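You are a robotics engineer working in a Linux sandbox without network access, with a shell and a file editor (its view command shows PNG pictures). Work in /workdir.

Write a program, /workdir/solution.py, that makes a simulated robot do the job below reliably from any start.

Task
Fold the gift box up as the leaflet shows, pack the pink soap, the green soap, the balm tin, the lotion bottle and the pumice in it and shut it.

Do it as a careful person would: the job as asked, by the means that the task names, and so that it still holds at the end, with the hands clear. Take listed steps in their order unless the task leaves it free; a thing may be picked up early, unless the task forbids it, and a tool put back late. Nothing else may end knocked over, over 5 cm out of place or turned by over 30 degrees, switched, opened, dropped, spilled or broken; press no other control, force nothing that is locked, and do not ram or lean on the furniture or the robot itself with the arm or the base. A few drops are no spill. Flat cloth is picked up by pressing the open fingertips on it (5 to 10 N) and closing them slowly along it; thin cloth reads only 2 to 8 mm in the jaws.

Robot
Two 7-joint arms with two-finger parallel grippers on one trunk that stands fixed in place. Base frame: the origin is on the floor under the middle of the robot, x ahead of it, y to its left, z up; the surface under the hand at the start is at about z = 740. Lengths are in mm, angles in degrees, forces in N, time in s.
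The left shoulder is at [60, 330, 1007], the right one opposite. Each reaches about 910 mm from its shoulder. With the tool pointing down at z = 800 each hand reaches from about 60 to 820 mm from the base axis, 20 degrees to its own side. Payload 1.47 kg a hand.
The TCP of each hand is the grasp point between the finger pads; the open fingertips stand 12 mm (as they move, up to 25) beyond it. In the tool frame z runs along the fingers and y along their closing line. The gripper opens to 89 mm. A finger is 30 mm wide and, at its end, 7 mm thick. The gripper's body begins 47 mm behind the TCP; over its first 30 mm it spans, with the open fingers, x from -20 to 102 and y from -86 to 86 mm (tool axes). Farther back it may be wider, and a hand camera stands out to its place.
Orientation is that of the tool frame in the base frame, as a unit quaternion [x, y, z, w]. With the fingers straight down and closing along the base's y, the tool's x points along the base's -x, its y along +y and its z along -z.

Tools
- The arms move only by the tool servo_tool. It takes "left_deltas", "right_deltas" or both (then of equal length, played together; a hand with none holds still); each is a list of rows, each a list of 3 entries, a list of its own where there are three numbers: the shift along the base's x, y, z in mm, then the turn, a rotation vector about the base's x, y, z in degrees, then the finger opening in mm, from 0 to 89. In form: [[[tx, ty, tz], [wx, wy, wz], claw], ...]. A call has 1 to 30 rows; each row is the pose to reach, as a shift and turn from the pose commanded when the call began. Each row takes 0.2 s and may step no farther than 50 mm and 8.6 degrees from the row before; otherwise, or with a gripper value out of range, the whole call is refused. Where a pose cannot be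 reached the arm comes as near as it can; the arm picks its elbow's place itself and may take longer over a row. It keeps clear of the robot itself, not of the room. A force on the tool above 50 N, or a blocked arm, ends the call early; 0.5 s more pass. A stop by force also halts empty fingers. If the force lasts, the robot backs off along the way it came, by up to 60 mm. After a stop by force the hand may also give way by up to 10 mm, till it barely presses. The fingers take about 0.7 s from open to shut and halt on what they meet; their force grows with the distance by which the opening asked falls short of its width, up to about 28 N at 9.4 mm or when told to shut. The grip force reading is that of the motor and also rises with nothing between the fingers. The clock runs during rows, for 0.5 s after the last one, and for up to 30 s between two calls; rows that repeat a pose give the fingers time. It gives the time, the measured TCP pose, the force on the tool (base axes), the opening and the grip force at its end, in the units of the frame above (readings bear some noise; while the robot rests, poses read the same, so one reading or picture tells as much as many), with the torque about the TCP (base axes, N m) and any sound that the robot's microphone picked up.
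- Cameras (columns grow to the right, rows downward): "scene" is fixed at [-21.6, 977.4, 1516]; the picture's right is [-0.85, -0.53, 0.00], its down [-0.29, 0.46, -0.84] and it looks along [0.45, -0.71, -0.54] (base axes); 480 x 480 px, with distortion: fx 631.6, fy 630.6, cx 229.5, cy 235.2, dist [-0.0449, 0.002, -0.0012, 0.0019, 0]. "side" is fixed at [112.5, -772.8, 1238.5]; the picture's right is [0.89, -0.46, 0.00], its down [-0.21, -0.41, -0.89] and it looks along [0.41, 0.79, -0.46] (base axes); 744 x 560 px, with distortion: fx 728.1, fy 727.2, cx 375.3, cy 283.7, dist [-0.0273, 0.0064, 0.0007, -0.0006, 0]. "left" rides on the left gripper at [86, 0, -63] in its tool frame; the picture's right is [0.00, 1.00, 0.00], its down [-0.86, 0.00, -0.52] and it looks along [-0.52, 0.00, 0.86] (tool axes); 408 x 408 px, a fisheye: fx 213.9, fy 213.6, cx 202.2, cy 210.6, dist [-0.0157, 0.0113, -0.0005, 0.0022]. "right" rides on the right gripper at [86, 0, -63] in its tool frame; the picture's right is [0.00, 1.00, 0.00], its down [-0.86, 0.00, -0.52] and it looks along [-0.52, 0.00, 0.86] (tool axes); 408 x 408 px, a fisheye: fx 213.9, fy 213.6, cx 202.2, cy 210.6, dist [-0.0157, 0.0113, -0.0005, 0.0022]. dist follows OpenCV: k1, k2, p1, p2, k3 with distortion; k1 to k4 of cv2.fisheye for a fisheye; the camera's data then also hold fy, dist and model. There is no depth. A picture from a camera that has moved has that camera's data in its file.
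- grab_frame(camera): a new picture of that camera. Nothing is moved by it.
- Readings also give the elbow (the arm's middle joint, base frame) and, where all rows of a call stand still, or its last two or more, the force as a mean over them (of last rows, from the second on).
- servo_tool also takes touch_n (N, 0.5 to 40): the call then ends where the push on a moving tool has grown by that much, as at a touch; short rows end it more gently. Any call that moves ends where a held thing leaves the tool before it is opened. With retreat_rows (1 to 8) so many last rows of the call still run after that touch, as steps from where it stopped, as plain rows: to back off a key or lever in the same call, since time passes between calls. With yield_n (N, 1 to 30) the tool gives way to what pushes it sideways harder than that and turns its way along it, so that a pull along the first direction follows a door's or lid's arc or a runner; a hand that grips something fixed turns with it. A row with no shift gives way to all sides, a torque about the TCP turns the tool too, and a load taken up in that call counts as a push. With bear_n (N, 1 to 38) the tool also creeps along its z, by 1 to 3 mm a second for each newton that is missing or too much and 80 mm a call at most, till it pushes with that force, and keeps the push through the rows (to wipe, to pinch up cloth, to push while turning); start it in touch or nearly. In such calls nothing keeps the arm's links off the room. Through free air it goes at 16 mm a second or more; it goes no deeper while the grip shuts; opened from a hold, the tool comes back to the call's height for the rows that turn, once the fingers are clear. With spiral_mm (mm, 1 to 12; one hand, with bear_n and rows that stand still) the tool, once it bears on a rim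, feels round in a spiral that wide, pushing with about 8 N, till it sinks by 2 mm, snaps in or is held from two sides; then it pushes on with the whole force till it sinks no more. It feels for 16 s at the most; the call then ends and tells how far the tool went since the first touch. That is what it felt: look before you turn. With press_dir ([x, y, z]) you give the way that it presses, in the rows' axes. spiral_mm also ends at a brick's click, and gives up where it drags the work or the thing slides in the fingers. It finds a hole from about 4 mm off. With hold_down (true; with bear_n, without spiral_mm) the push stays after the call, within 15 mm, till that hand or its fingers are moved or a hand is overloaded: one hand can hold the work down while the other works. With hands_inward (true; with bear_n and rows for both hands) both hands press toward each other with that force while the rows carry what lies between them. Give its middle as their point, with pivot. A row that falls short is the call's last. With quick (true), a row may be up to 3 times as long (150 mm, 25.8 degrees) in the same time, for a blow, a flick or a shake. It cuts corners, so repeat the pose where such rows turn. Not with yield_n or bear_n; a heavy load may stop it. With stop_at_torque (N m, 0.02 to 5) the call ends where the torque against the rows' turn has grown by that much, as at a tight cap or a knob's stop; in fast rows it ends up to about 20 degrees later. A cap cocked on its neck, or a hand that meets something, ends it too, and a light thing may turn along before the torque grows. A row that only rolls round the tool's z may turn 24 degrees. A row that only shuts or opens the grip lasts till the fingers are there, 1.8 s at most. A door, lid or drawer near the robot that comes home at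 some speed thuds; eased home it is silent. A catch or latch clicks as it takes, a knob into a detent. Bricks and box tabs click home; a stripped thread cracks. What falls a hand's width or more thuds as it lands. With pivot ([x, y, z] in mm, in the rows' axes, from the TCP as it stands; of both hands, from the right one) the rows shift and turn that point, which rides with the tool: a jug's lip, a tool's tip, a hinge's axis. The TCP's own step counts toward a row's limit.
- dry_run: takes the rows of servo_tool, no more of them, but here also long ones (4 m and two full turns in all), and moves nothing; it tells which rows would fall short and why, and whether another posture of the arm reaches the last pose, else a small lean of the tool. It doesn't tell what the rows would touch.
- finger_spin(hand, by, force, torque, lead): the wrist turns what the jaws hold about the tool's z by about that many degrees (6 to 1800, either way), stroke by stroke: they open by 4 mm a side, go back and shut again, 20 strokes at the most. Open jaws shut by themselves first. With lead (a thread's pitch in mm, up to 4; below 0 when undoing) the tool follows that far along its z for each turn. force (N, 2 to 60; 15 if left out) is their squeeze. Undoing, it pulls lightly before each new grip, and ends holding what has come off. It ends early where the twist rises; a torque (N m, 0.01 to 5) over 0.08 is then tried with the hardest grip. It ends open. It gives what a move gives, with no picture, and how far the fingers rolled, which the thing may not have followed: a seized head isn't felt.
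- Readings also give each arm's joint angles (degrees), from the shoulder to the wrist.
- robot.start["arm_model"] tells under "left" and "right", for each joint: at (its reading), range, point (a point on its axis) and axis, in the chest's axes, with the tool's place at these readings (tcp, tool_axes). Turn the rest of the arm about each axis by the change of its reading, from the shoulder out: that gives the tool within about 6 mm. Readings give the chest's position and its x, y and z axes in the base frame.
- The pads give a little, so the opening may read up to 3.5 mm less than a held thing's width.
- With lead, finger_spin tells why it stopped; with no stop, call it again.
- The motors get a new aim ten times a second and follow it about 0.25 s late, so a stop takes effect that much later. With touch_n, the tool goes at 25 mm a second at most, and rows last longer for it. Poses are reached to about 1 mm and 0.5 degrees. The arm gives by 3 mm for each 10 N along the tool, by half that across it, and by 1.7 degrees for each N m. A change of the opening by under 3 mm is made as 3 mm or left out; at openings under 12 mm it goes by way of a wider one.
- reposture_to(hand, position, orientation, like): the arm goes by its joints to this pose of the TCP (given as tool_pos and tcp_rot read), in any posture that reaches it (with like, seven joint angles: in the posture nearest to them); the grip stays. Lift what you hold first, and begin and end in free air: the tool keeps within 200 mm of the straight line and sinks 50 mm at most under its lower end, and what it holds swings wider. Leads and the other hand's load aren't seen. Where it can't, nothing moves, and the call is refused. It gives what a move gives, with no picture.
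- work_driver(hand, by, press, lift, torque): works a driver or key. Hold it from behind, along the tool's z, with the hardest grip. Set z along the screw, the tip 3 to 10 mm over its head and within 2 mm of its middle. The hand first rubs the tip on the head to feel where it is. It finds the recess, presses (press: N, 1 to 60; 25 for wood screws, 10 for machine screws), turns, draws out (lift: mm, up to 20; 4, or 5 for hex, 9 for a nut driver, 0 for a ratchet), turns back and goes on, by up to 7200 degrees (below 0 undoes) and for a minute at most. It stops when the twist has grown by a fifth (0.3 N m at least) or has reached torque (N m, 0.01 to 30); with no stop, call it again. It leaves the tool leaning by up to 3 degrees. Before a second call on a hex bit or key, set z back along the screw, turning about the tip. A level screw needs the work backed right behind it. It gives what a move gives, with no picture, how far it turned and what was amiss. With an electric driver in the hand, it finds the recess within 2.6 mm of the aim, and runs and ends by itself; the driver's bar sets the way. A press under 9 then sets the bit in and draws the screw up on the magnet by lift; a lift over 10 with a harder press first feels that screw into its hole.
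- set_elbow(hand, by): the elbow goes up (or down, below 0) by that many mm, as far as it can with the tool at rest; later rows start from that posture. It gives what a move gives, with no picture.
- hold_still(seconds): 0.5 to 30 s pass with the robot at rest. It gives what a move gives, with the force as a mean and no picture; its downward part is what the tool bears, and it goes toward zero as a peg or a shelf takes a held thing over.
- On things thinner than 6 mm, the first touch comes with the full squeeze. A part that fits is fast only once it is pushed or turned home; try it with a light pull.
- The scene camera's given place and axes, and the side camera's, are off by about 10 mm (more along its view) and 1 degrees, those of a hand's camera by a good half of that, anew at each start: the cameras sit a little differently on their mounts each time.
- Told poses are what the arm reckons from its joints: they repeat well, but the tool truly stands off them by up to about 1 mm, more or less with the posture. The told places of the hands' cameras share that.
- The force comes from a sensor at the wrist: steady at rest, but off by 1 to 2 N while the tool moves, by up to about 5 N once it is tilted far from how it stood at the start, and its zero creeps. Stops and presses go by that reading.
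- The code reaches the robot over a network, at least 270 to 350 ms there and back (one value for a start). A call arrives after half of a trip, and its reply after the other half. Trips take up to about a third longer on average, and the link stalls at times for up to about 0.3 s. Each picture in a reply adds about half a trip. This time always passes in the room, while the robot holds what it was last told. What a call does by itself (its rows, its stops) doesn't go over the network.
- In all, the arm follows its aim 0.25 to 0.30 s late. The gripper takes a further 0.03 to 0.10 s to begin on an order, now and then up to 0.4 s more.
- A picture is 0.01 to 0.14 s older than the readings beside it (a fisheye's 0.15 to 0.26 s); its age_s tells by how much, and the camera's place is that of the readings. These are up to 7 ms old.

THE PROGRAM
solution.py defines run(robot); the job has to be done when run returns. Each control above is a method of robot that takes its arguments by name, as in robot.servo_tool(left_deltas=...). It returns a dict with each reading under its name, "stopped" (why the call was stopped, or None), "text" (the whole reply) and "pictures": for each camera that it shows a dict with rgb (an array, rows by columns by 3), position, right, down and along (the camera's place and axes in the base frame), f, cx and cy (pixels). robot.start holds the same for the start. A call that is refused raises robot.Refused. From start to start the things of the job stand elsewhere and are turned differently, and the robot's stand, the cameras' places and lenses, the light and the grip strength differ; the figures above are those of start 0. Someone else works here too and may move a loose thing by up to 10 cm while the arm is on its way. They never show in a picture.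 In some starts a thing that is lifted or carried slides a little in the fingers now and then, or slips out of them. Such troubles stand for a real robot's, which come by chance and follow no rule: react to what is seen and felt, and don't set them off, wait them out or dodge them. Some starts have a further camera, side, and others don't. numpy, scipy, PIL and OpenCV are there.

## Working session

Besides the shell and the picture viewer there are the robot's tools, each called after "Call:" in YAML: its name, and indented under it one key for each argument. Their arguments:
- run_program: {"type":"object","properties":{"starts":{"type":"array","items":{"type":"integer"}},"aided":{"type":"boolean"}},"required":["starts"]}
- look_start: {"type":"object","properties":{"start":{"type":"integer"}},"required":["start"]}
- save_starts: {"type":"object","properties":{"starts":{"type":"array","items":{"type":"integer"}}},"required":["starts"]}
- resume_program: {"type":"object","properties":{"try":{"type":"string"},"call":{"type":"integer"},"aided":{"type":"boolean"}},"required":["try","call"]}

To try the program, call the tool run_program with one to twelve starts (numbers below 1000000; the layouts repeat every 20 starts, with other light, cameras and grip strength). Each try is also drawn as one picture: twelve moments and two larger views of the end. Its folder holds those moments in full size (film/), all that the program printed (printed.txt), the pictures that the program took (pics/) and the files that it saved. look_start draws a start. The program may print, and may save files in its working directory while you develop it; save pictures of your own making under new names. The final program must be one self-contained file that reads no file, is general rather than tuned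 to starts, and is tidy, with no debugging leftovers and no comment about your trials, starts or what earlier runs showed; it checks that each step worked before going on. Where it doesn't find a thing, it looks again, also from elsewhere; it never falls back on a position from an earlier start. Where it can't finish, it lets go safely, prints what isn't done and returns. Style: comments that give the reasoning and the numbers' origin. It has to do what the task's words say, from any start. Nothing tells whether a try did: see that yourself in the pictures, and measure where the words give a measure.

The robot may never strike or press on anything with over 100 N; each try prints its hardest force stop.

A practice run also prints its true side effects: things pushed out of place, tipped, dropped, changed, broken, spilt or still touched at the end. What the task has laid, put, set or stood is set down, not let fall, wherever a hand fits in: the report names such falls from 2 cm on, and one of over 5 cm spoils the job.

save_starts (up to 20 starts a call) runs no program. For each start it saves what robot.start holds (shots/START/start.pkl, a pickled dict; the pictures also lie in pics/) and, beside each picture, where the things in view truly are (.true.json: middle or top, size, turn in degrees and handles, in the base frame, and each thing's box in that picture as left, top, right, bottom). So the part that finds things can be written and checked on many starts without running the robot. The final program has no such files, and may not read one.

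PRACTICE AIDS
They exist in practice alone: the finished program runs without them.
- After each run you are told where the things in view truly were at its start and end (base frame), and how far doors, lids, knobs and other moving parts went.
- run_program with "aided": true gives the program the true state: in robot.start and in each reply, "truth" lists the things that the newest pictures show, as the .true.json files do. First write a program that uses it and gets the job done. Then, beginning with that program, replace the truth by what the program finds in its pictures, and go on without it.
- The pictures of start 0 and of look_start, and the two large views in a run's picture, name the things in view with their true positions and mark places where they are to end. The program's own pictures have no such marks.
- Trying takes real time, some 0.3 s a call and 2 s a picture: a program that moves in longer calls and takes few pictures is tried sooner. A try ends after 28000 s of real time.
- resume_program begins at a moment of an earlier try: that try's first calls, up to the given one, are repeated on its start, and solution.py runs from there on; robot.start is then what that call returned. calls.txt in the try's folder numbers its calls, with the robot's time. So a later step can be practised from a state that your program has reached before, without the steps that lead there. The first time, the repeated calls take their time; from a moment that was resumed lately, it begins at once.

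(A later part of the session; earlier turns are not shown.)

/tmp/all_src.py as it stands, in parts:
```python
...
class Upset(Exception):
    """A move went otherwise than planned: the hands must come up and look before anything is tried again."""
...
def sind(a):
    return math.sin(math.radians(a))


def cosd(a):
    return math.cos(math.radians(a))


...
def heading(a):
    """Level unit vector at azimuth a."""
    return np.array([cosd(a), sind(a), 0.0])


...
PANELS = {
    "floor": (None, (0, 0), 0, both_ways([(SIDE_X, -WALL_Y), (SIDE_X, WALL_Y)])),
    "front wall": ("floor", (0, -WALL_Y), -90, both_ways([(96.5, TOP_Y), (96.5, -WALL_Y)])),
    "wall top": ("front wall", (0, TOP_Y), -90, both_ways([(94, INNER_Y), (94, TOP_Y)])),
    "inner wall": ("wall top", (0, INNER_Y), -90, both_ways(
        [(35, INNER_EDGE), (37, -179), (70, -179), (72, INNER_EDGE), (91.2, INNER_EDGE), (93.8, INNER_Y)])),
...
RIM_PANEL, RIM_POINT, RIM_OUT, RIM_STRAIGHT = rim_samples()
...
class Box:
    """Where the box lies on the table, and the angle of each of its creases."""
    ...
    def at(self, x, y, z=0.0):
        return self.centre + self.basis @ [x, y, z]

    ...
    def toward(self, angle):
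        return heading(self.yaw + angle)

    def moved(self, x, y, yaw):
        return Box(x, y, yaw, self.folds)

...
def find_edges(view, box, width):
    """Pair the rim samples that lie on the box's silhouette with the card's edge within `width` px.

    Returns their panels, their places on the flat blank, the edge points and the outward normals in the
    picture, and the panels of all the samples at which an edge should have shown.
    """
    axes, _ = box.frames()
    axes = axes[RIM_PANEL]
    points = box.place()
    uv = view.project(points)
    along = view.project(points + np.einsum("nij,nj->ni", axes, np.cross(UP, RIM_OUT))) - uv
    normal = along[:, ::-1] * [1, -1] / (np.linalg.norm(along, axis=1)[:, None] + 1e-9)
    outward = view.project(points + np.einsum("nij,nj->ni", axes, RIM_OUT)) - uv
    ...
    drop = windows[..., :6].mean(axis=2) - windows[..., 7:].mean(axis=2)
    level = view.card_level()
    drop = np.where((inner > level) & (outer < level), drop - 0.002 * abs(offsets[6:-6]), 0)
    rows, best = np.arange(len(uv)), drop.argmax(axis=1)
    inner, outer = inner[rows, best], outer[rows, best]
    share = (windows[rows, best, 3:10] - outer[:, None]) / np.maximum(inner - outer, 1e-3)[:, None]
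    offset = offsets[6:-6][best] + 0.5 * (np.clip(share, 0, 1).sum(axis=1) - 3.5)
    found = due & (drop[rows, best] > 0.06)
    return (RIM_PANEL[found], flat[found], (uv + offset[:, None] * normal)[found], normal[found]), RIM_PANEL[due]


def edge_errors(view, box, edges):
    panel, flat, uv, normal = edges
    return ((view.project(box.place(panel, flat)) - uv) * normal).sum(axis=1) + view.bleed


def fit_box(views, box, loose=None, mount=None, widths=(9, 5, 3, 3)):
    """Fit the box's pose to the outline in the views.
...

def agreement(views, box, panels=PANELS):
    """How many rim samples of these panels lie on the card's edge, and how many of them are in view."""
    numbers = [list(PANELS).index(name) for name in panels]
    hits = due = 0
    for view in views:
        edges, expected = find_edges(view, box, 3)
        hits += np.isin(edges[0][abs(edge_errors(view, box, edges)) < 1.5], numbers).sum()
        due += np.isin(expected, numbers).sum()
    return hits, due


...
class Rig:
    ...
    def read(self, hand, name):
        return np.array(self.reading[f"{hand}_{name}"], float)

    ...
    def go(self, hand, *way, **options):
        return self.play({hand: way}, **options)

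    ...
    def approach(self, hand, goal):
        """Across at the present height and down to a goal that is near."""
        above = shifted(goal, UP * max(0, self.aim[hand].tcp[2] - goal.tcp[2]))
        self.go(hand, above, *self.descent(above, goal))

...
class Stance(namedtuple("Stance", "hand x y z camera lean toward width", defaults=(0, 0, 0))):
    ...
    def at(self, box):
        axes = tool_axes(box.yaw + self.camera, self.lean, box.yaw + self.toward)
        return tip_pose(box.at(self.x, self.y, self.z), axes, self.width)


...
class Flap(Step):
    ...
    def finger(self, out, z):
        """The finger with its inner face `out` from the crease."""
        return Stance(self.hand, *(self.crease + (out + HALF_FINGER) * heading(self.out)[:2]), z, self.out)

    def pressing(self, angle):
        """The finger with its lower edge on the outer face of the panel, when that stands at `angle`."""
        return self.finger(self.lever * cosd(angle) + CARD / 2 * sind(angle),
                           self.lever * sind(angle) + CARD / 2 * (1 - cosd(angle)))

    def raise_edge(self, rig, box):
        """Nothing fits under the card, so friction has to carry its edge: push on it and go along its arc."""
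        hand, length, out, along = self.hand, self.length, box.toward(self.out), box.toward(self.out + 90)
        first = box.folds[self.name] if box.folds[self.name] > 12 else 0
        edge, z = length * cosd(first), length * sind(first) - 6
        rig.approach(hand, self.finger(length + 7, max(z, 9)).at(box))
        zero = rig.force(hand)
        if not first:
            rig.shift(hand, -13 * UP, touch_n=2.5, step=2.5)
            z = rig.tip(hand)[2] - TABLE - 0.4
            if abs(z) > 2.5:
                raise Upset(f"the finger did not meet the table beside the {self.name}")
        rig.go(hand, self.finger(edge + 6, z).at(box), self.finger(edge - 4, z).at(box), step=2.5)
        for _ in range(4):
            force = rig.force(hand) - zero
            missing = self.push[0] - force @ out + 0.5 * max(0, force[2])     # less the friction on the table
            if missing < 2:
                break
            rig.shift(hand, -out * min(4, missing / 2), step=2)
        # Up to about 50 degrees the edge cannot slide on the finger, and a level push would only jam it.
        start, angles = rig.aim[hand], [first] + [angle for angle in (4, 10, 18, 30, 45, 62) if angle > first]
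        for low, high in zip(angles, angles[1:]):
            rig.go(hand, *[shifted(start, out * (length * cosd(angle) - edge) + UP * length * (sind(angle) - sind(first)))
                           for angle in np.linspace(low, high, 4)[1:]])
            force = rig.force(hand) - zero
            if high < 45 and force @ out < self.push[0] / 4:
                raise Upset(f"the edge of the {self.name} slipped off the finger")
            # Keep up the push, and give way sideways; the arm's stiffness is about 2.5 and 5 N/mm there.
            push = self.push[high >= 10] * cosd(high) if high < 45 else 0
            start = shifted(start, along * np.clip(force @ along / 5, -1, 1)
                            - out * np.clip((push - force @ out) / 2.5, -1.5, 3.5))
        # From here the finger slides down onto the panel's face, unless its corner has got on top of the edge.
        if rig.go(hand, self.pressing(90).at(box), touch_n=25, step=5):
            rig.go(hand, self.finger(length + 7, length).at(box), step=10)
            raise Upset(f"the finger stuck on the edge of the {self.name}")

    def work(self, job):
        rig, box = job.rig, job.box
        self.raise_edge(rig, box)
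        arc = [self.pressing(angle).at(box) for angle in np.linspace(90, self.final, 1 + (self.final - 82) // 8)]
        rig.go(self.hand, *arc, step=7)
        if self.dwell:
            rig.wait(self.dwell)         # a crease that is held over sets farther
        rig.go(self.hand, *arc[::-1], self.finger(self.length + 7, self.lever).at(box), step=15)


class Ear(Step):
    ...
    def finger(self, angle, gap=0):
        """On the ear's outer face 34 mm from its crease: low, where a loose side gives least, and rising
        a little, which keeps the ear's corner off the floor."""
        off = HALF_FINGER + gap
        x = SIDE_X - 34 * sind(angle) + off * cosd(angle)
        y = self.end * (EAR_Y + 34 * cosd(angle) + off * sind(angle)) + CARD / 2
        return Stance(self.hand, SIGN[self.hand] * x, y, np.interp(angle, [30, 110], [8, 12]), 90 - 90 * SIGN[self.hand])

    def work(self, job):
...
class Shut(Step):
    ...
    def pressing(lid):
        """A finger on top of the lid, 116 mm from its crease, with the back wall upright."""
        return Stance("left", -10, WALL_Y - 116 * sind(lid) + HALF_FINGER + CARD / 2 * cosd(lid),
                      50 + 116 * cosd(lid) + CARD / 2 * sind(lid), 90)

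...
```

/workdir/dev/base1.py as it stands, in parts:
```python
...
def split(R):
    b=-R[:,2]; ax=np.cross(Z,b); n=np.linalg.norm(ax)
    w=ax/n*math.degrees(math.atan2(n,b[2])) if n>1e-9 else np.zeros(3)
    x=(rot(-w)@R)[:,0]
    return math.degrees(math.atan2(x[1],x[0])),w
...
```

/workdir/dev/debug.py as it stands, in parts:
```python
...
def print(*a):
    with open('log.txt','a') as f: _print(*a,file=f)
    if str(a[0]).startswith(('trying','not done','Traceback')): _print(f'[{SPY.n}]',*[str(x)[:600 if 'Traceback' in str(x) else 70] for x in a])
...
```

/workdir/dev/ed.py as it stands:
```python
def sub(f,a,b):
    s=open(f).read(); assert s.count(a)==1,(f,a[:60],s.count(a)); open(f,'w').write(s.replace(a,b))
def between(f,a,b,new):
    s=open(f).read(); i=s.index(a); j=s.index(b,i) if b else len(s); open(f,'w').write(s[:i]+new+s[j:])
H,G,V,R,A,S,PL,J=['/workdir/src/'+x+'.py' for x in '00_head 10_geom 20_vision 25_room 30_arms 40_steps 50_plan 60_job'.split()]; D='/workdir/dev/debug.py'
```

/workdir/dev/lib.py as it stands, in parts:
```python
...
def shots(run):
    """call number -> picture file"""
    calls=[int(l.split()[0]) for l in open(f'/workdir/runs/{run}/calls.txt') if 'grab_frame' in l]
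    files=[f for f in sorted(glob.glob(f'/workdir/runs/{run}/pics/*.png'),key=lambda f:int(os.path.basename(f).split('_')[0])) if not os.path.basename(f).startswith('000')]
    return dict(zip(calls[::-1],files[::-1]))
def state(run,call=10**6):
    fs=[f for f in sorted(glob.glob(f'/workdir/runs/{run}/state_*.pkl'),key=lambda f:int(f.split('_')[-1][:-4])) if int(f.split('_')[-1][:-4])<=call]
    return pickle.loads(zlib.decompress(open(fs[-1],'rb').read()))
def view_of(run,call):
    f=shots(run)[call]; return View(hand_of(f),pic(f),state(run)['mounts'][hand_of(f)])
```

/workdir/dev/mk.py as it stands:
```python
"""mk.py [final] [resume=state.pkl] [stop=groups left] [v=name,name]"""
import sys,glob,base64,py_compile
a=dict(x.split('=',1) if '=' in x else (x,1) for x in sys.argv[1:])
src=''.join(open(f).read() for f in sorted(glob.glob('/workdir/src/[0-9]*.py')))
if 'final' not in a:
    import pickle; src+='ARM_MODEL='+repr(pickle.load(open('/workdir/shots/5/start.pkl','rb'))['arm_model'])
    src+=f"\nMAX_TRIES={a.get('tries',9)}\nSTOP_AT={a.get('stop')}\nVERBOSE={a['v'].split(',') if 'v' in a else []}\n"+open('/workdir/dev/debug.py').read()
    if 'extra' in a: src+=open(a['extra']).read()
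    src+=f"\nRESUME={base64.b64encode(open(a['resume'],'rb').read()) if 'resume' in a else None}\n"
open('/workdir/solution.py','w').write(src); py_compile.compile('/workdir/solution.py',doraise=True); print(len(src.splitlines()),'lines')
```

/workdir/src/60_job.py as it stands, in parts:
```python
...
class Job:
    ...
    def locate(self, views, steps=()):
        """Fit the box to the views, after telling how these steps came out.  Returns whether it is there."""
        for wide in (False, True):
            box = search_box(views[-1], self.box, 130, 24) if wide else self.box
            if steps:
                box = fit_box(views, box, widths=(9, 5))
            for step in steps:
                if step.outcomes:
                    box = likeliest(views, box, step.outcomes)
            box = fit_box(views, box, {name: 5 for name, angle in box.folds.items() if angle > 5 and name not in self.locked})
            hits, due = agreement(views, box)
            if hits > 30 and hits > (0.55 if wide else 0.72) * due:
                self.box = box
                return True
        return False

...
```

View /workdir/m.png

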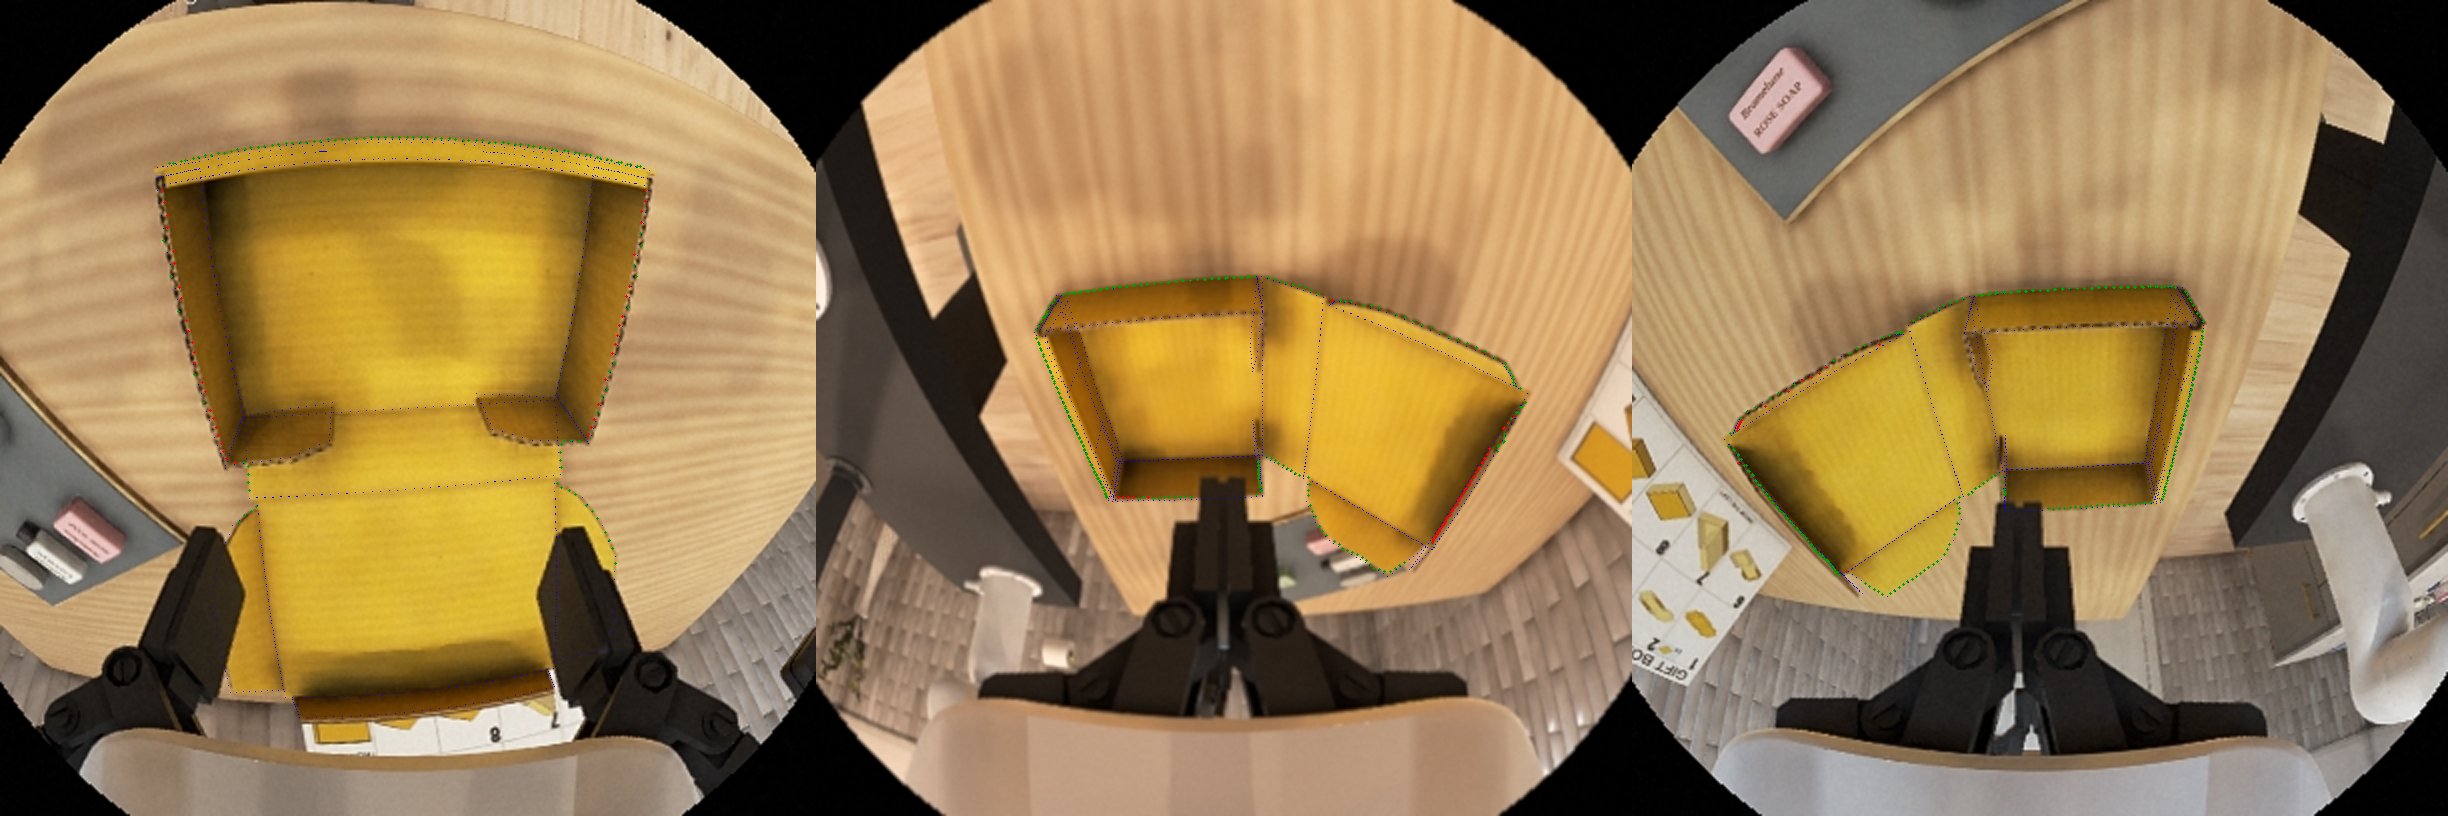

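```bash
cd /workdir; cat > dev/t_edge.py <<'EOF'
import re,glob,sys,numpy as np
for f in sorted(sum([glob.glob(f'/workdir/runs/{p}*/log.txt') for p in sys.argv[1:]],[])):
    L=open(f).read().split('\n')
    for i,l in enumerate(L):
        m=re.search(r'step (left side|right side|inner wall|flap|left wing|right wing) (\w+)',l)
        if not m: continue
        rows=[]
        for x in L[i+1:]:
            q=re.search(r'\] +[lr] tip \[(.*?)\] F \[(.*?)\] w \S+ (.*)',x)
            if not q: break
            k={'left side':'ls','right side':'rs','inner wall':'iw','flap':'fl','left wing':'lw','right wing':'rw'}[m[1]]
            a=re.search(r'\b'+k+r'=(-?\d+)',q[3])
            rows.append((np.array(q[1].split(),float),np.array(q[2].split(),float),'touch' in q[3],int(a[1]) if a else 0))
        t=[j for j,r in enumerate(rows) if r[2] and j>3]
        if not t: continue
        j=t[0]; ax=0 if k[1] in 'sw' and k!='iw' else 1; sg=np.sign(rows[0][0][ax]); z=rows[0][1]
        print(f.split('/')[-2][:11].ljust(11),k,m[2][0],' | '.join(f'{r[3]:3d} {(r[1]-z)[ax]*sg:5.1f} {(r[1]-z)[2]:5.1f}' for r in rows[j-3:j+2]))
EOF
python3 dev/t_edge.py 052 | sort -k2,2 -s
```

```text
052_start5  fl l  37  11.5   3.1 |  56   8.8   4.8 |  71   5.4   4.6 |  73   7.0  11.6 | 169  -0.7   3.6
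052_start7  fl l  38  11.2   3.4 |  58   8.1   5.7 |  70   4.7   4.0 |  32   0.1  -0.1 |  32  -0.1   0.3
052_start7  fl l  58  10.1  10.8 |  64   9.5  12.0 |  81   5.4  11.8 |  79   4.4  10.7 | 168   0.8   3.3
052_start5  iw r  13  17.9   4.3 |  48   4.9   2.1 |  53   4.0   1.5 |  59   3.8   1.8 | 114   5.3   2.1
052_start7  iw r  13  17.9   3.5 |  46   6.2   3.1 |  58   4.8   2.3 |  66   3.4   1.5 | 118   5.1   1.5
052_start5  ls l  31  14.0   2.7 |  48  11.5   6.8 |  65   6.4   4.9 |  38  -0.1  -0.2 |  38  -0.5  -0.3
052_start5  ls l  71   3.3   1.6 |  76   2.6  -1.2 |  88   3.2  -0.9 |  91   3.8  -0.5 | 139   8.9   6.3
052_start7  ls l  32  13.2   2.1 |  50  10.9   6.0 |  70   5.9   5.5 |  88   2.7  -0.1 | 137   4.8   6.4
052_start5  lw l  30  13.1   1.9 |  49  11.0   5.8 |  68   6.8   6.4 |  87   3.7   1.4 |  88   3.0   1.4
052_start7  lw l  27  13.3   1.2 |  46  12.3   6.4 |  69   7.1   7.2 |  87   3.1   1.3 |  87   3.0   1.5
052_start5  rs r  24  16.3   2.7 |  52   8.0   4.3 |  70   3.5   1.2 |  85   3.1   1.6 | 137   5.0   6.6
052_start7  rs r  27  15.0   2.6 |  54   7.5   4.1 |  72   3.9   0.7 |  86   4.1   1.8 | 137   5.8   6.1
052_start5  rw r  22  12.7  -0.4 |  49  11.5   6.1 |  68   5.5   3.6 |  82   3.1  -0.2 |  82   3.1  -0.5
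052_start7  rw r  24  13.6   0.8 |  50  10.7   6.3 |  71   4.8   2.5 |  87   3.4   0.4 |  87   2.7   0.4
052_start10 fl l  39  11.3   3.0 |  56   8.7   4.6 |  28   0.8  -0.1 |  28   0.7  -0.1 |  28   0.1   0.0
052_start10 fl l  62   4.9   1.6 |  75   3.2  -1.8 |  87   2.9  -1.2 |  86   2.3  -0.8 | 167  -0.2   3.7
052_start12 fl l  38  11.1   3.1 |  56   8.0   4.8 |  27   0.1  -0.7 |  27   0.0  -0.1 |  27  -0.1  -0.1
052_start12 fl l  64   5.0   2.2 |  77   2.9  -1.1 |  89   2.7  -1.4 |  88   2.2  -0.7 | 168  -0.1   3.6
052_start10 iw r  12  18.8   4.0 |  41  16.5  13.1 |  64   6.1   8.9 |  69   2.1   0.6 | 120   4.9   2.5
052_start12 iw r  13  18.6   3.8 |  44   4.5   1.2 |  50   4.3   1.0 |  55   4.0   1.3 | 110   5.8   1.5
052_start10 ls l  28  13.3   1.3 |  46  13.6   7.3 |  65   7.2   6.3 |  85   2.6   0.3 | 137   5.4   6.9
052_start12 ls l  32  14.0   3.0 |  53   6.1   1.6 |  68   3.6  -0.7 |  87   3.1   0.7 | 138   5.9   7.6
052_start10 lw l  26  13.0   0.8 |  46  12.1   5.8 |  68   6.8   6.8 |  80   7.5  19.8 |  81   6.9  19.6
052_start12 lw l  28  13.4   1.4 |  47  11.6   5.8 |  70   5.6   4.5 |  86   3.3   0.8 |  86   3.2   1.0
052_start10 rs r  24  15.8   1.7 |  51   7.7   3.1 |  69   3.5  -0.2 |  88   3.0   1.2 | 138   8.7   6.4
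052_start12 rs l  36  10.8   2.5 |  53   8.8   5.1 |  26   0.1   0.2 |  26   0.0   0.2 |  26   0.1   0.2
052_start12 rs l  58   4.3   0.2 |  75   3.3  -0.9 |  87   3.1  -1.9 |  89   2.8   0.4 | 135   4.2   4.7
052_start10 rw r  21  14.1  -0.3 |  46  11.7   5.9 |  65   5.3   2.6 |  86   3.3   0.9 |  86   3.0   0.8
052_start12 rw r  23  13.8   0.7 |  52   8.8   3.9 |  72   3.6   0.0 |  82   3.0   1.5 |  82   3.1   1.1
```

```bash
cd /workdir; for s in 5 7 10 12; do awk '/step inner wall/,/click/' runs/052_start$s/log.txt | cut -c1-190 | sed 's/ ls=.*rbe=[0-9]*//; s/w 0.0//' | sed -n '15,32p' | cut -c1-150; echo; done | head -60; grep -h "see1\|LOST1" runs/052*/log.txt runs/049*/log.txt| awk '{split($4,a,"/"); printf "%.2f\n", a[1]/a[2]}' | sort -n | head -40 | tr '\n' ' '
```

```text
[223 490s]        r tip [  -1.2 -125.1   25.9] F [ 0.1 -5.4  2.1]   rbe=84 rs=82 fw=4 rfe=86 lbe=83 ls=84 wt=12 iw=114 lfe=82
[224 493s]        r tip [  -0.2 -197.7   34. ] F [ 0.4  0.1 -0.2]   rbe=84 rs=82 rfe=86 lbe=83 ls=84 wt=1 iw=58 lfe=82
[225 494s]        r tip [  -0.4 -179.1    9.1] F [-0.  -0.4  0.1]   rbe=84 rs=82 rfe=86 lbe=83 ls=84 wt=1 iw=58 lfe=82
[226 496s]        r tip [   0.5 -152.2    9.6] F [ 0.3 -1.4  1.1]   rbe=84 rs=82 rfe=86 lbe=83 ls=84 wt=3 iw=72 lfe=82
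[227 498s]        r tip [  -0.2 -152.6    1. ] F [ 0.5 -1.4  0.6]  ['touch_n'] rbe=84 rs=82 rfe=86 lbe=83 ls=84 wt=2 iw=71 lfe=82
[228 500s]        r tip [   0.1 -140.9    0.7] F [-0.6 -2.8  2.1]   rbe=84 rs=82 fw=1 rfe=86 lbe=83 ls=84 wt=4 iw=86 lfe=82
[229 501s]        r tip [   0.1 -140.8    0.8] F [  4.2 -10.1   5.6]   rbe=84 rs=82 fw=1 rfe=86 lbe=83 ls=84 wt=4 iw=86 lfe=82
[230 503s]        r tip [  -0.  -140.7    0.8] F [  5.8 -13.7   7.2]   rbe=84 rs=82 fw=1 rfe=86 lbe=83 ls=84 wt=4 iw=87 lfe=82
[231 504s]        r tip [  -0.3 -140.6    0.8] F [  5.9 -15.2   7.1]   rbe=84 rs=82 fw=1 rfe=86 lbe=83 ls=84 wt=4 iw=87 lfe=82
[232 505s]        r tip [  -0.4 -140.5    1.1] F [  2.8 -12.9   0.8]   rbe=84 rs=82 fw=2 rfe=86 lbe=83 ls=84 wt=5 iw=87 lfe=82
[233 507s]        r tip [  -0.7 -139.9    8. ] F [  1.  -13.    1.3]   rbe=84 rs=82 fw=8 rfe=86 lbe=83 ls=84 wt=5 iw=80 lfe=82
[234 508s]        r tip [  -0.3 -138.2   14.4] F [  1.7 -14.8   1.1]   rbe=84 rs=82 fw=15 rfe=86 lbe=83 ls=84 wt=5 iw=73 lfe=82
[235 510s]        r tip [  -0.7 -131.6   28. ] F [  2.9 -15.8   6. ]   rbe=84 rs=82 fw=31 rfe=86 lbe=83 ls=84 wt=5 iw=70 lfe=82
[236 512s]        r tip [  -1.  -118.3   42.7] F [  0.9 -10.2   7.1]   rbe=84 rs=82 fw=52 rfe=86 lbe=83 ls=84 wt=2 iw=58 lfe=82
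[237 513s]        r tip [  -0.1 -102.9   51.5] F [-1.8 -4.4  2.5]   rbe=84 rs=82 fw=71 rfe=86 lbe=83 ls=82 wt=2 iw=58 lfe=86
[238 515s]        r tip [  0.5 -90.6  35. ] F [ 0.5 -2.7  1. ]  ['touch_n'] rbe=84 rs=82 fw=84 rfe=88 lbe=83 ls=82 wt=2 iw=58 lfe=88
[240 522s]        r tip [ 25.  -21.5  55.2] F [-0.2 -1.   2.5]   rbe=84 rs=82 fw=88 rfe=89 lbe=83 ls=82 wt=6 iw=91 lfe=88
[242 529s]        r tip [ 26.4 -42.   13.4] F [-1.4  7.1  6.4]  ['touch_n'] rbe=84 rs=87 fw=90 rfe=90 lbe=83 ls=82 wt=50 iw=117 lfe=90

[198 440s]        r tip [   0.3 -197.5   33.4] F [ 0.6  1.  -0.1]   fw=1 rs=82 wt=3 rfe=82 iw=60 rbe=80 ls=82 lfe=81 lbe=79
[199 442s]        r tip [  -0.1 -179.8    8.6] F [0.3 0.5 0.1]   fw=1 rs=82 wt=3 rfe=82 iw=60 rbe=80 ls=82 lfe=81 lbe=79
[200 443s]        r tip [  -0.2 -151.5    9.2] F [ 0.7 -0.6  1.1]   rs=82 wt=4 rfe=82 iw=74 rbe=80 ls=82 lfe=81 lbe=79
[201 445s]        r tip [   0.  -151.2    0.9] F [0.2 0.2 0. ]  ['touch_n'] rs=82 wt=4 rfe=82 iw=73 rbe=80 ls=82 lfe=81 lbe=79
[202 447s]        r tip [  -0.4 -141.7    1.1] F [ 0.1 -2.7  2.6]   fw=1 rs=82 wt=5 rfe=82 iw=85 rbe=80 ls=82 lfe=81 lbe=79
[203 449s]        r tip [  -0.5 -141.6    1.1] F [ 2.4 -7.3  5.3]   fw=1 rs=82 wt=5 rfe=82 iw=86 rbe=80 ls=82 lfe=81 lbe=79
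[204 450s]        r tip [  -0.6 -141.6    1.2] F [  6.4 -14.6   8.1]   fw=1 rs=82 wt=5 rfe=82 iw=86 rbe=80 ls=82 lfe=81 lbe=79
[205 452s]        r tip [  -1.1 -141.4    1.1] F [  2.5 -11.8   1. ]   fw=1 rs=82 wt=5 rfe=82 iw=86 rbe=80 ls=82 lfe=81 lbe=79
[206 453s]        r tip [  -1.3 -140.7    7.8] F [  0.3 -10.6   0.6]   fw=8 rs=82 wt=5 rfe=82 iw=80 rbe=80 ls=82 lfe=81 lbe=79
[207 455s]        r tip [  -1.6 -138.6   15. ] F [  2.  -14.    1.1]   fw=16 rs=82 wt=5 rfe=82 iw=75 rbe=80 ls=82 lfe=81 lbe=79
[208 456s]        r tip [  -1.4 -132.7   27.7] F [  3.8 -14.8   5.5]   fw=30 rs=82 wt=5 rfe=82 iw=72 rbe=80 ls=82 lfe=81 lbe=79
[209 458s]        r tip [  -1.6 -118.8   42.9] F [ 2.  -9.6  8. ]   fw=52 rs=82 wt=4 rfe=82 iw=61 rbe=80 ls=82 lfe=81 lbe=79
[210 459s]        r tip [  -1.  -103.8   51.8] F [-0.5 -4.   4.5]   fw=70 rs=82 wt=4 rfe=85 iw=61 rbe=80 ls=80 lfe=85 lbe=79
[211 461s]        r tip [ -0.1 -90.8  36. ] F [ 0.2 -1.9  1.1]  ['touch_n'] fw=85 rs=82 wt=4 rfe=88 iw=61 rbe=80 ls=80 lfe=88 lbe=79
[213 468s]        r tip [ 24.6 -22.3  55.9] F [-0.8 -0.2  2.5]   fw=83 rs=80 wt=7 rfe=88 iw=94 rbe=80 ls=80 lfe=88 lbe=79
[215 475s]        r tip [ 27.5 -47.3   4.6] F [-3.3 10.6  0.8]  ['touch_n'] fw=91 rs=87 wt=47 rfe=90 iw=125 rbe=80 ls=80 lfe=90 lbe=79
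[216 477s]        r tip [ 28.3 -53.3   4.1] F [-3.3 13.8  0.3]  ['bear_n'] fw=91 rs=88 wt=56 rfe=90 iw=122 rbe=80 ls=80 lfe=90 lbe=79
[217 481s]        r tip [ 28.1 -53.6   3.8] F [ 8.3  2.8 20.1]  ['bear_n'] fw=91 rs=88 wt=58 rfe=90 iw=121 rbe=80 ls=80 lfe=90 lbe=79

[195 442s]        r tip [  -0.4 -197.4   33.5] F [-0.2  0.1  0.4]   fw=1 wt=1 rs=83 lbe=81
[196 443s]        r tip [  -0.2 -179.3    8.7] F [-0.4  0.1  0.8]   fw=1 wt=1 rs=83 lbe=81
[197 444s]        r tip [  -0.5 -151.6    8.5] F [ 0.3 -1.3  1.3]   wt=3 rs=83 lbe=81
[198 446s]        r tip [  -0.4 -151.7    1. ] F [-0.  -0.1  0.8]  ['touch_n'] wt=2 rs=83 lbe=81
[199 448s]        r tip [  -0.3 -141.3    0.9] F [ 0.7 -4.6  3.2]   wt=4 rs=83 lbe=81
[200 450s]        r tip [  -0.4 -141.2    1. ] F [  2.7 -10.    6. ]   wt=4 rs=83 lbe=81
[201 451s]        r tip [  -0.4 -141.1    1. ] F [  4.3 -14.8   8.2]   wt=4 rs=83 lbe=81
[202 452s]        r tip [  -0.4 -141.1    1.2] F [  1.5 -11.6   1.4]   fw=1 wt=4 rs=83 lbe=81
[203 454s]        r tip [  -0.7 -140.4    6.6] F [  1.9 -13.8   1.1]   fw=6 wt=4 rs=83 lbe=81
[204 456s]        r tip [  -0.8 -138.8   13.7] F [  0.7 -14.9   1.4]   fw=14 wt=4 rs=83 lbe=81
[205 457s]        r tip [  -1.  -132.3   27.8] F [  2.3 -15.3   6.1]   fw=30 wt=4 rs=83 lbe=81
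[206 458s]        r tip [  -0.4 -117.7   39.8] F [-1.3 -4.7  1.9]   fw=54 wt=3 rs=83 lbe=81
[207 460s]        r tip [   1.2 -103.7   48.8] F [-1.  -2.7 -0.2]   fw=70 wt=3 rs=83 lbe=81
[208 462s]        r tip [  0.1 -90.3  36. ] F [-0.7 -2.1  1.4]  ['touch_n'] fw=85 wt=2 rs=83 lbe=81
[210 469s]        r tip [ 24.9 -21.6  55.7] F [-0.5 -0.9  3. ]   fw=81 wt=6 rs=80 lbe=81
[212 476s]        r tip [ 27.7 -45.9   5.2] F [-2.6 12.  -2.1]  ['touch_n'] fw=91 wt=40 rs=89 lbe=81
[213 478s]        r tip [ 28.5 -53.3   4.1] F [-2.8 11.4 -3.1]  ['bear_n'] fw=91 wt=54 rs=89 lbe=81
[214 482s]        r tip [ 28.4 -53.5   3.6] F [ 5.9 -1.1 20.6]  ['bear_n'] fw=91 wt=57 rs=89 lbe=81

[228 512s]        r tip [  -0.7 -148.1   35.3] F [ 0.5 -4.   1.6]  ['touch_n'] fw=9
[229 514s]        r tip [  -0.8 -125.4   25.5] F [ 1.4 -5.8  1.8]   fw=4
[230 517s]        r tip [  -0.  -198.4   33.5] F [0.3 0.  0.2]   fw=1
0.66 0.69 0.71 0.71 0.72 0.72 0.72 0.73 0.73 0.73 0.74 0.74 0.74 0.74 0.75 0.75 0.75 0.75 0.75 0.76 0.76 0.76 0.76 0.78 0.78 0.78 0.78 0.78 0.79 0.79 0.79 0.79 0.79 0.79 0.79 0.79 0.79 0.79 0.80 0.80 
```

```bash
cd /workdir; cat > /tmp/e.py <<'EOF'
exec(open('/workdir/dev/ed.py').read())
between(S,'    def raise_edge(self, rig, box):','        rig.approach(hand, self.finger(length + 7, max(z, 9))','''    def raise_edge(self, rig, box):
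        """Stand the panel upright, with the finger against its outer face."""
        first = box.folds[self.name] if box.folds[self.name] > 12 else 0
        for _ in range(3):
            if self.carry_edge(rig, box, first):
                return
            # Off the table, only the fingertip's corner carries the edge, and may lose it or stick on top of it.
            # The panel then rests at 26 to 38 degrees, where the finger gets well below its edge.
            rig.go(self.hand, self.finger(self.length + 7, self.length).at(box), step=10)
            first = 24
        raise Upset(f"the {self.name} does not stay on the finger")

    def carry_edge(self, rig, box, first):
        """Nothing fits under the card, so friction has to carry its edge: push on it and go along its arc."""
        hand, length, out, along = self.hand, self.length, box.toward(self.out), box.toward(self.out + 90)
        edge, z, zero = length * cosd(first), length * sind(first) - 6, rig.force(hand)
''')
sub(S,'''        zero = rig.force(hand)
        if not first:''','''        if not first:''')
between(S,'        # From here the finger slides down','    def work(self, job):','''        # From here the finger slides down onto the panel's face, which then bears on it with 2 to 4 N.
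        stuck = rig.go(hand, self.pressing(90).at(box), touch_n=14, step=5)
        force = rig.force(hand) - zero
        return not stuck and force @ out > 1.2 and force[2] < 8

''')
sub(V,'''        edges, expected = find_edges(view, box, 3)
        hits += np.isin(edges[0][abs(edge_errors(view, box, edges)) < 1.5], numbers).sum()
        due += np.isin(expected, numbers).sum()
''','''        edges, expected = find_edges(view, box, 4)
        hits += (abs(edge_errors(view, box, edges)) < TOL).sum()      # from near, a bare cut edge is that wide
        due += expected
''')
sub(V,'''def agreement(views, box, panels=PANELS):
    """How many rim samples of these panels lie on the card's edge, and how many of them are in view."""
    numbers = [list(PANELS).index(name) for name in panels]
''','''def agreement(views, box):
    """How many rim samples lie on the card's edge, and how many of them are in view."""
''')
sub(V,"normal[found]), RIM_PANEL[due]","normal[found]), due.sum()")
sub(V,"picture, and the panels of all the samples at which an edge should have shown.","picture; and at how many samples an edge should have shown.")
EOF
python3 /tmp/e.py; grep -n "agreement(" src/*.py dev/debug.py; cat > /tmp/t.py <<'EOF'
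exec(open('/workdir/dev/lib.py').read())
import re
rng=np.random.default_rng(0); R=[]
for run in ('052_start12','052_start5','052_start10'):
    S=shots(run)
    for f in sorted(glob.glob(f'runs/{run}/state_*.pkl'))[-7::2]:
        c=int(f[-7:-4]); st=state(run,c); box=Box(*st['box']); k=min(k for k in S if k>c); v=view_of(run,k)
        o=[]
        for off in (0,12,20,40):
            a=rng.uniform(0,360); b=box.moved(*(box.centre+off*heading(a))[:2],box.yaw)
            b=fit_box([v],b,{n:5 for n,x in b.folds.items() if x>5 and n not in st['locked']})
            r=[]
            for TOL in (1.5,2.5,3.2):
                h,d=agreement([v],b); r.append(f'{h/d:.2f}')
            o.append(f'e{np.linalg.norm(b.centre-box.centre):4.1f} '+' '.join(r))
        print(run,k,d,' | '.join(o))
EOF
python3 /tmp/t.py
```

```text
src/20_vision.py:196:def agreement(views, box):
src/60_job.py:38:            counts = np.array([agreement([view], self.box) for view in views])
src/60_job.py:67:            hits, due = agreement(views, box)
dev/debug.py:38:    h,d=agreement(views,job.box); show(job,f"  {'see' if r else 'LOST'}{len(views)} {h}/{d}")
052_start12 448 163 e 0.5 0.70 0.80 0.89 | e 2.7 0.76 0.84 0.85 | e 3.2 0.76 0.83 0.84 | e17.6 0.15 0.16 0.19
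052_start12 529 154 e 0.5 0.71 0.83 0.88 | e 0.5 0.71 0.83 0.89 | e 0.5 0.71 0.84 0.88 | e11.3 0.47 0.48 0.49
052_start12 601 168 e 0.2 0.76 0.80 0.83 | e 2.7 0.69 0.80 0.92 | e 5.0 0.77 0.82 0.84 | e36.7 0.11 0.11 0.12
052_start12 644 270 e24.9 0.35 0.35 0.35 | e 9.5 0.20 0.20 0.20 | e24.9 0.35 0.35 0.35 | e39.8 0.03 0.03 0.03
052_start5 439 177 e 0.4 0.80 0.82 0.82 | e 4.5 0.76 0.82 0.84 | e 4.5 0.77 0.82 0.84 | e43.1 0.03 0.04 0.05
052_start5 473 168 e 0.1 0.80 0.83 0.83 | e 4.7 0.78 0.82 0.84 | e 0.1 0.80 0.83 0.83 | e47.7 0.02 0.04 0.04
052_start5 509 167 e 1.5 0.80 0.83 0.83 | e 1.5 0.80 0.83 0.83 | e 1.5 0.80 0.83 0.83 | e19.4 0.08 0.14 0.19
052_start5 552 220 e23.9 0.32 0.32 0.32 | e24.0 0.32 0.32 0.32 | e24.0 0.32 0.32 0.32 | e47.2 0.10 0.14 0.17
052_start10 456 157 e 0.3 0.86 0.94 0.98 | e 0.3 0.86 0.94 0.98 | e 8.4 0.29 0.33 0.39 | e25.4 0.05 0.11 0.14
052_start10 490 162 e 0.3 0.85 0.93 0.98 | e 0.2 0.85 0.94 0.98 | e 0.2 0.85 0.94 0.98 | e39.7 0.03 0.04 0.05
052_start10 526 167 e 0.5 0.83 0.92 0.97 | e 0.5 0.83 0.92 0.97 | e 0.5 0.83 0.92 0.97 | e35.5 0.03 0.04 0.04
052_start10 570 311 e27.5 0.30 0.31 0.33 | e14.6 0.19 0.20 0.22 | e 6.1 0.17 0.17 0.17 | e65.4 0.09 0.11 0.12
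```

```bash
cd /workdir; sed -i 's/< TOL).sum()      # from near, a bare cut edge is that wide/< 2.5).sum()      # px; from near, a bare cut edge is that wide/' src/20_vision.py; sed -i 's/(0.55 if wide else 0.72) \* due:/(0.55 if wide else 0.68) * due:/' src/60_job.py; python3 dev/mk.py v=all tries=4
```

```text
1702 lines
```

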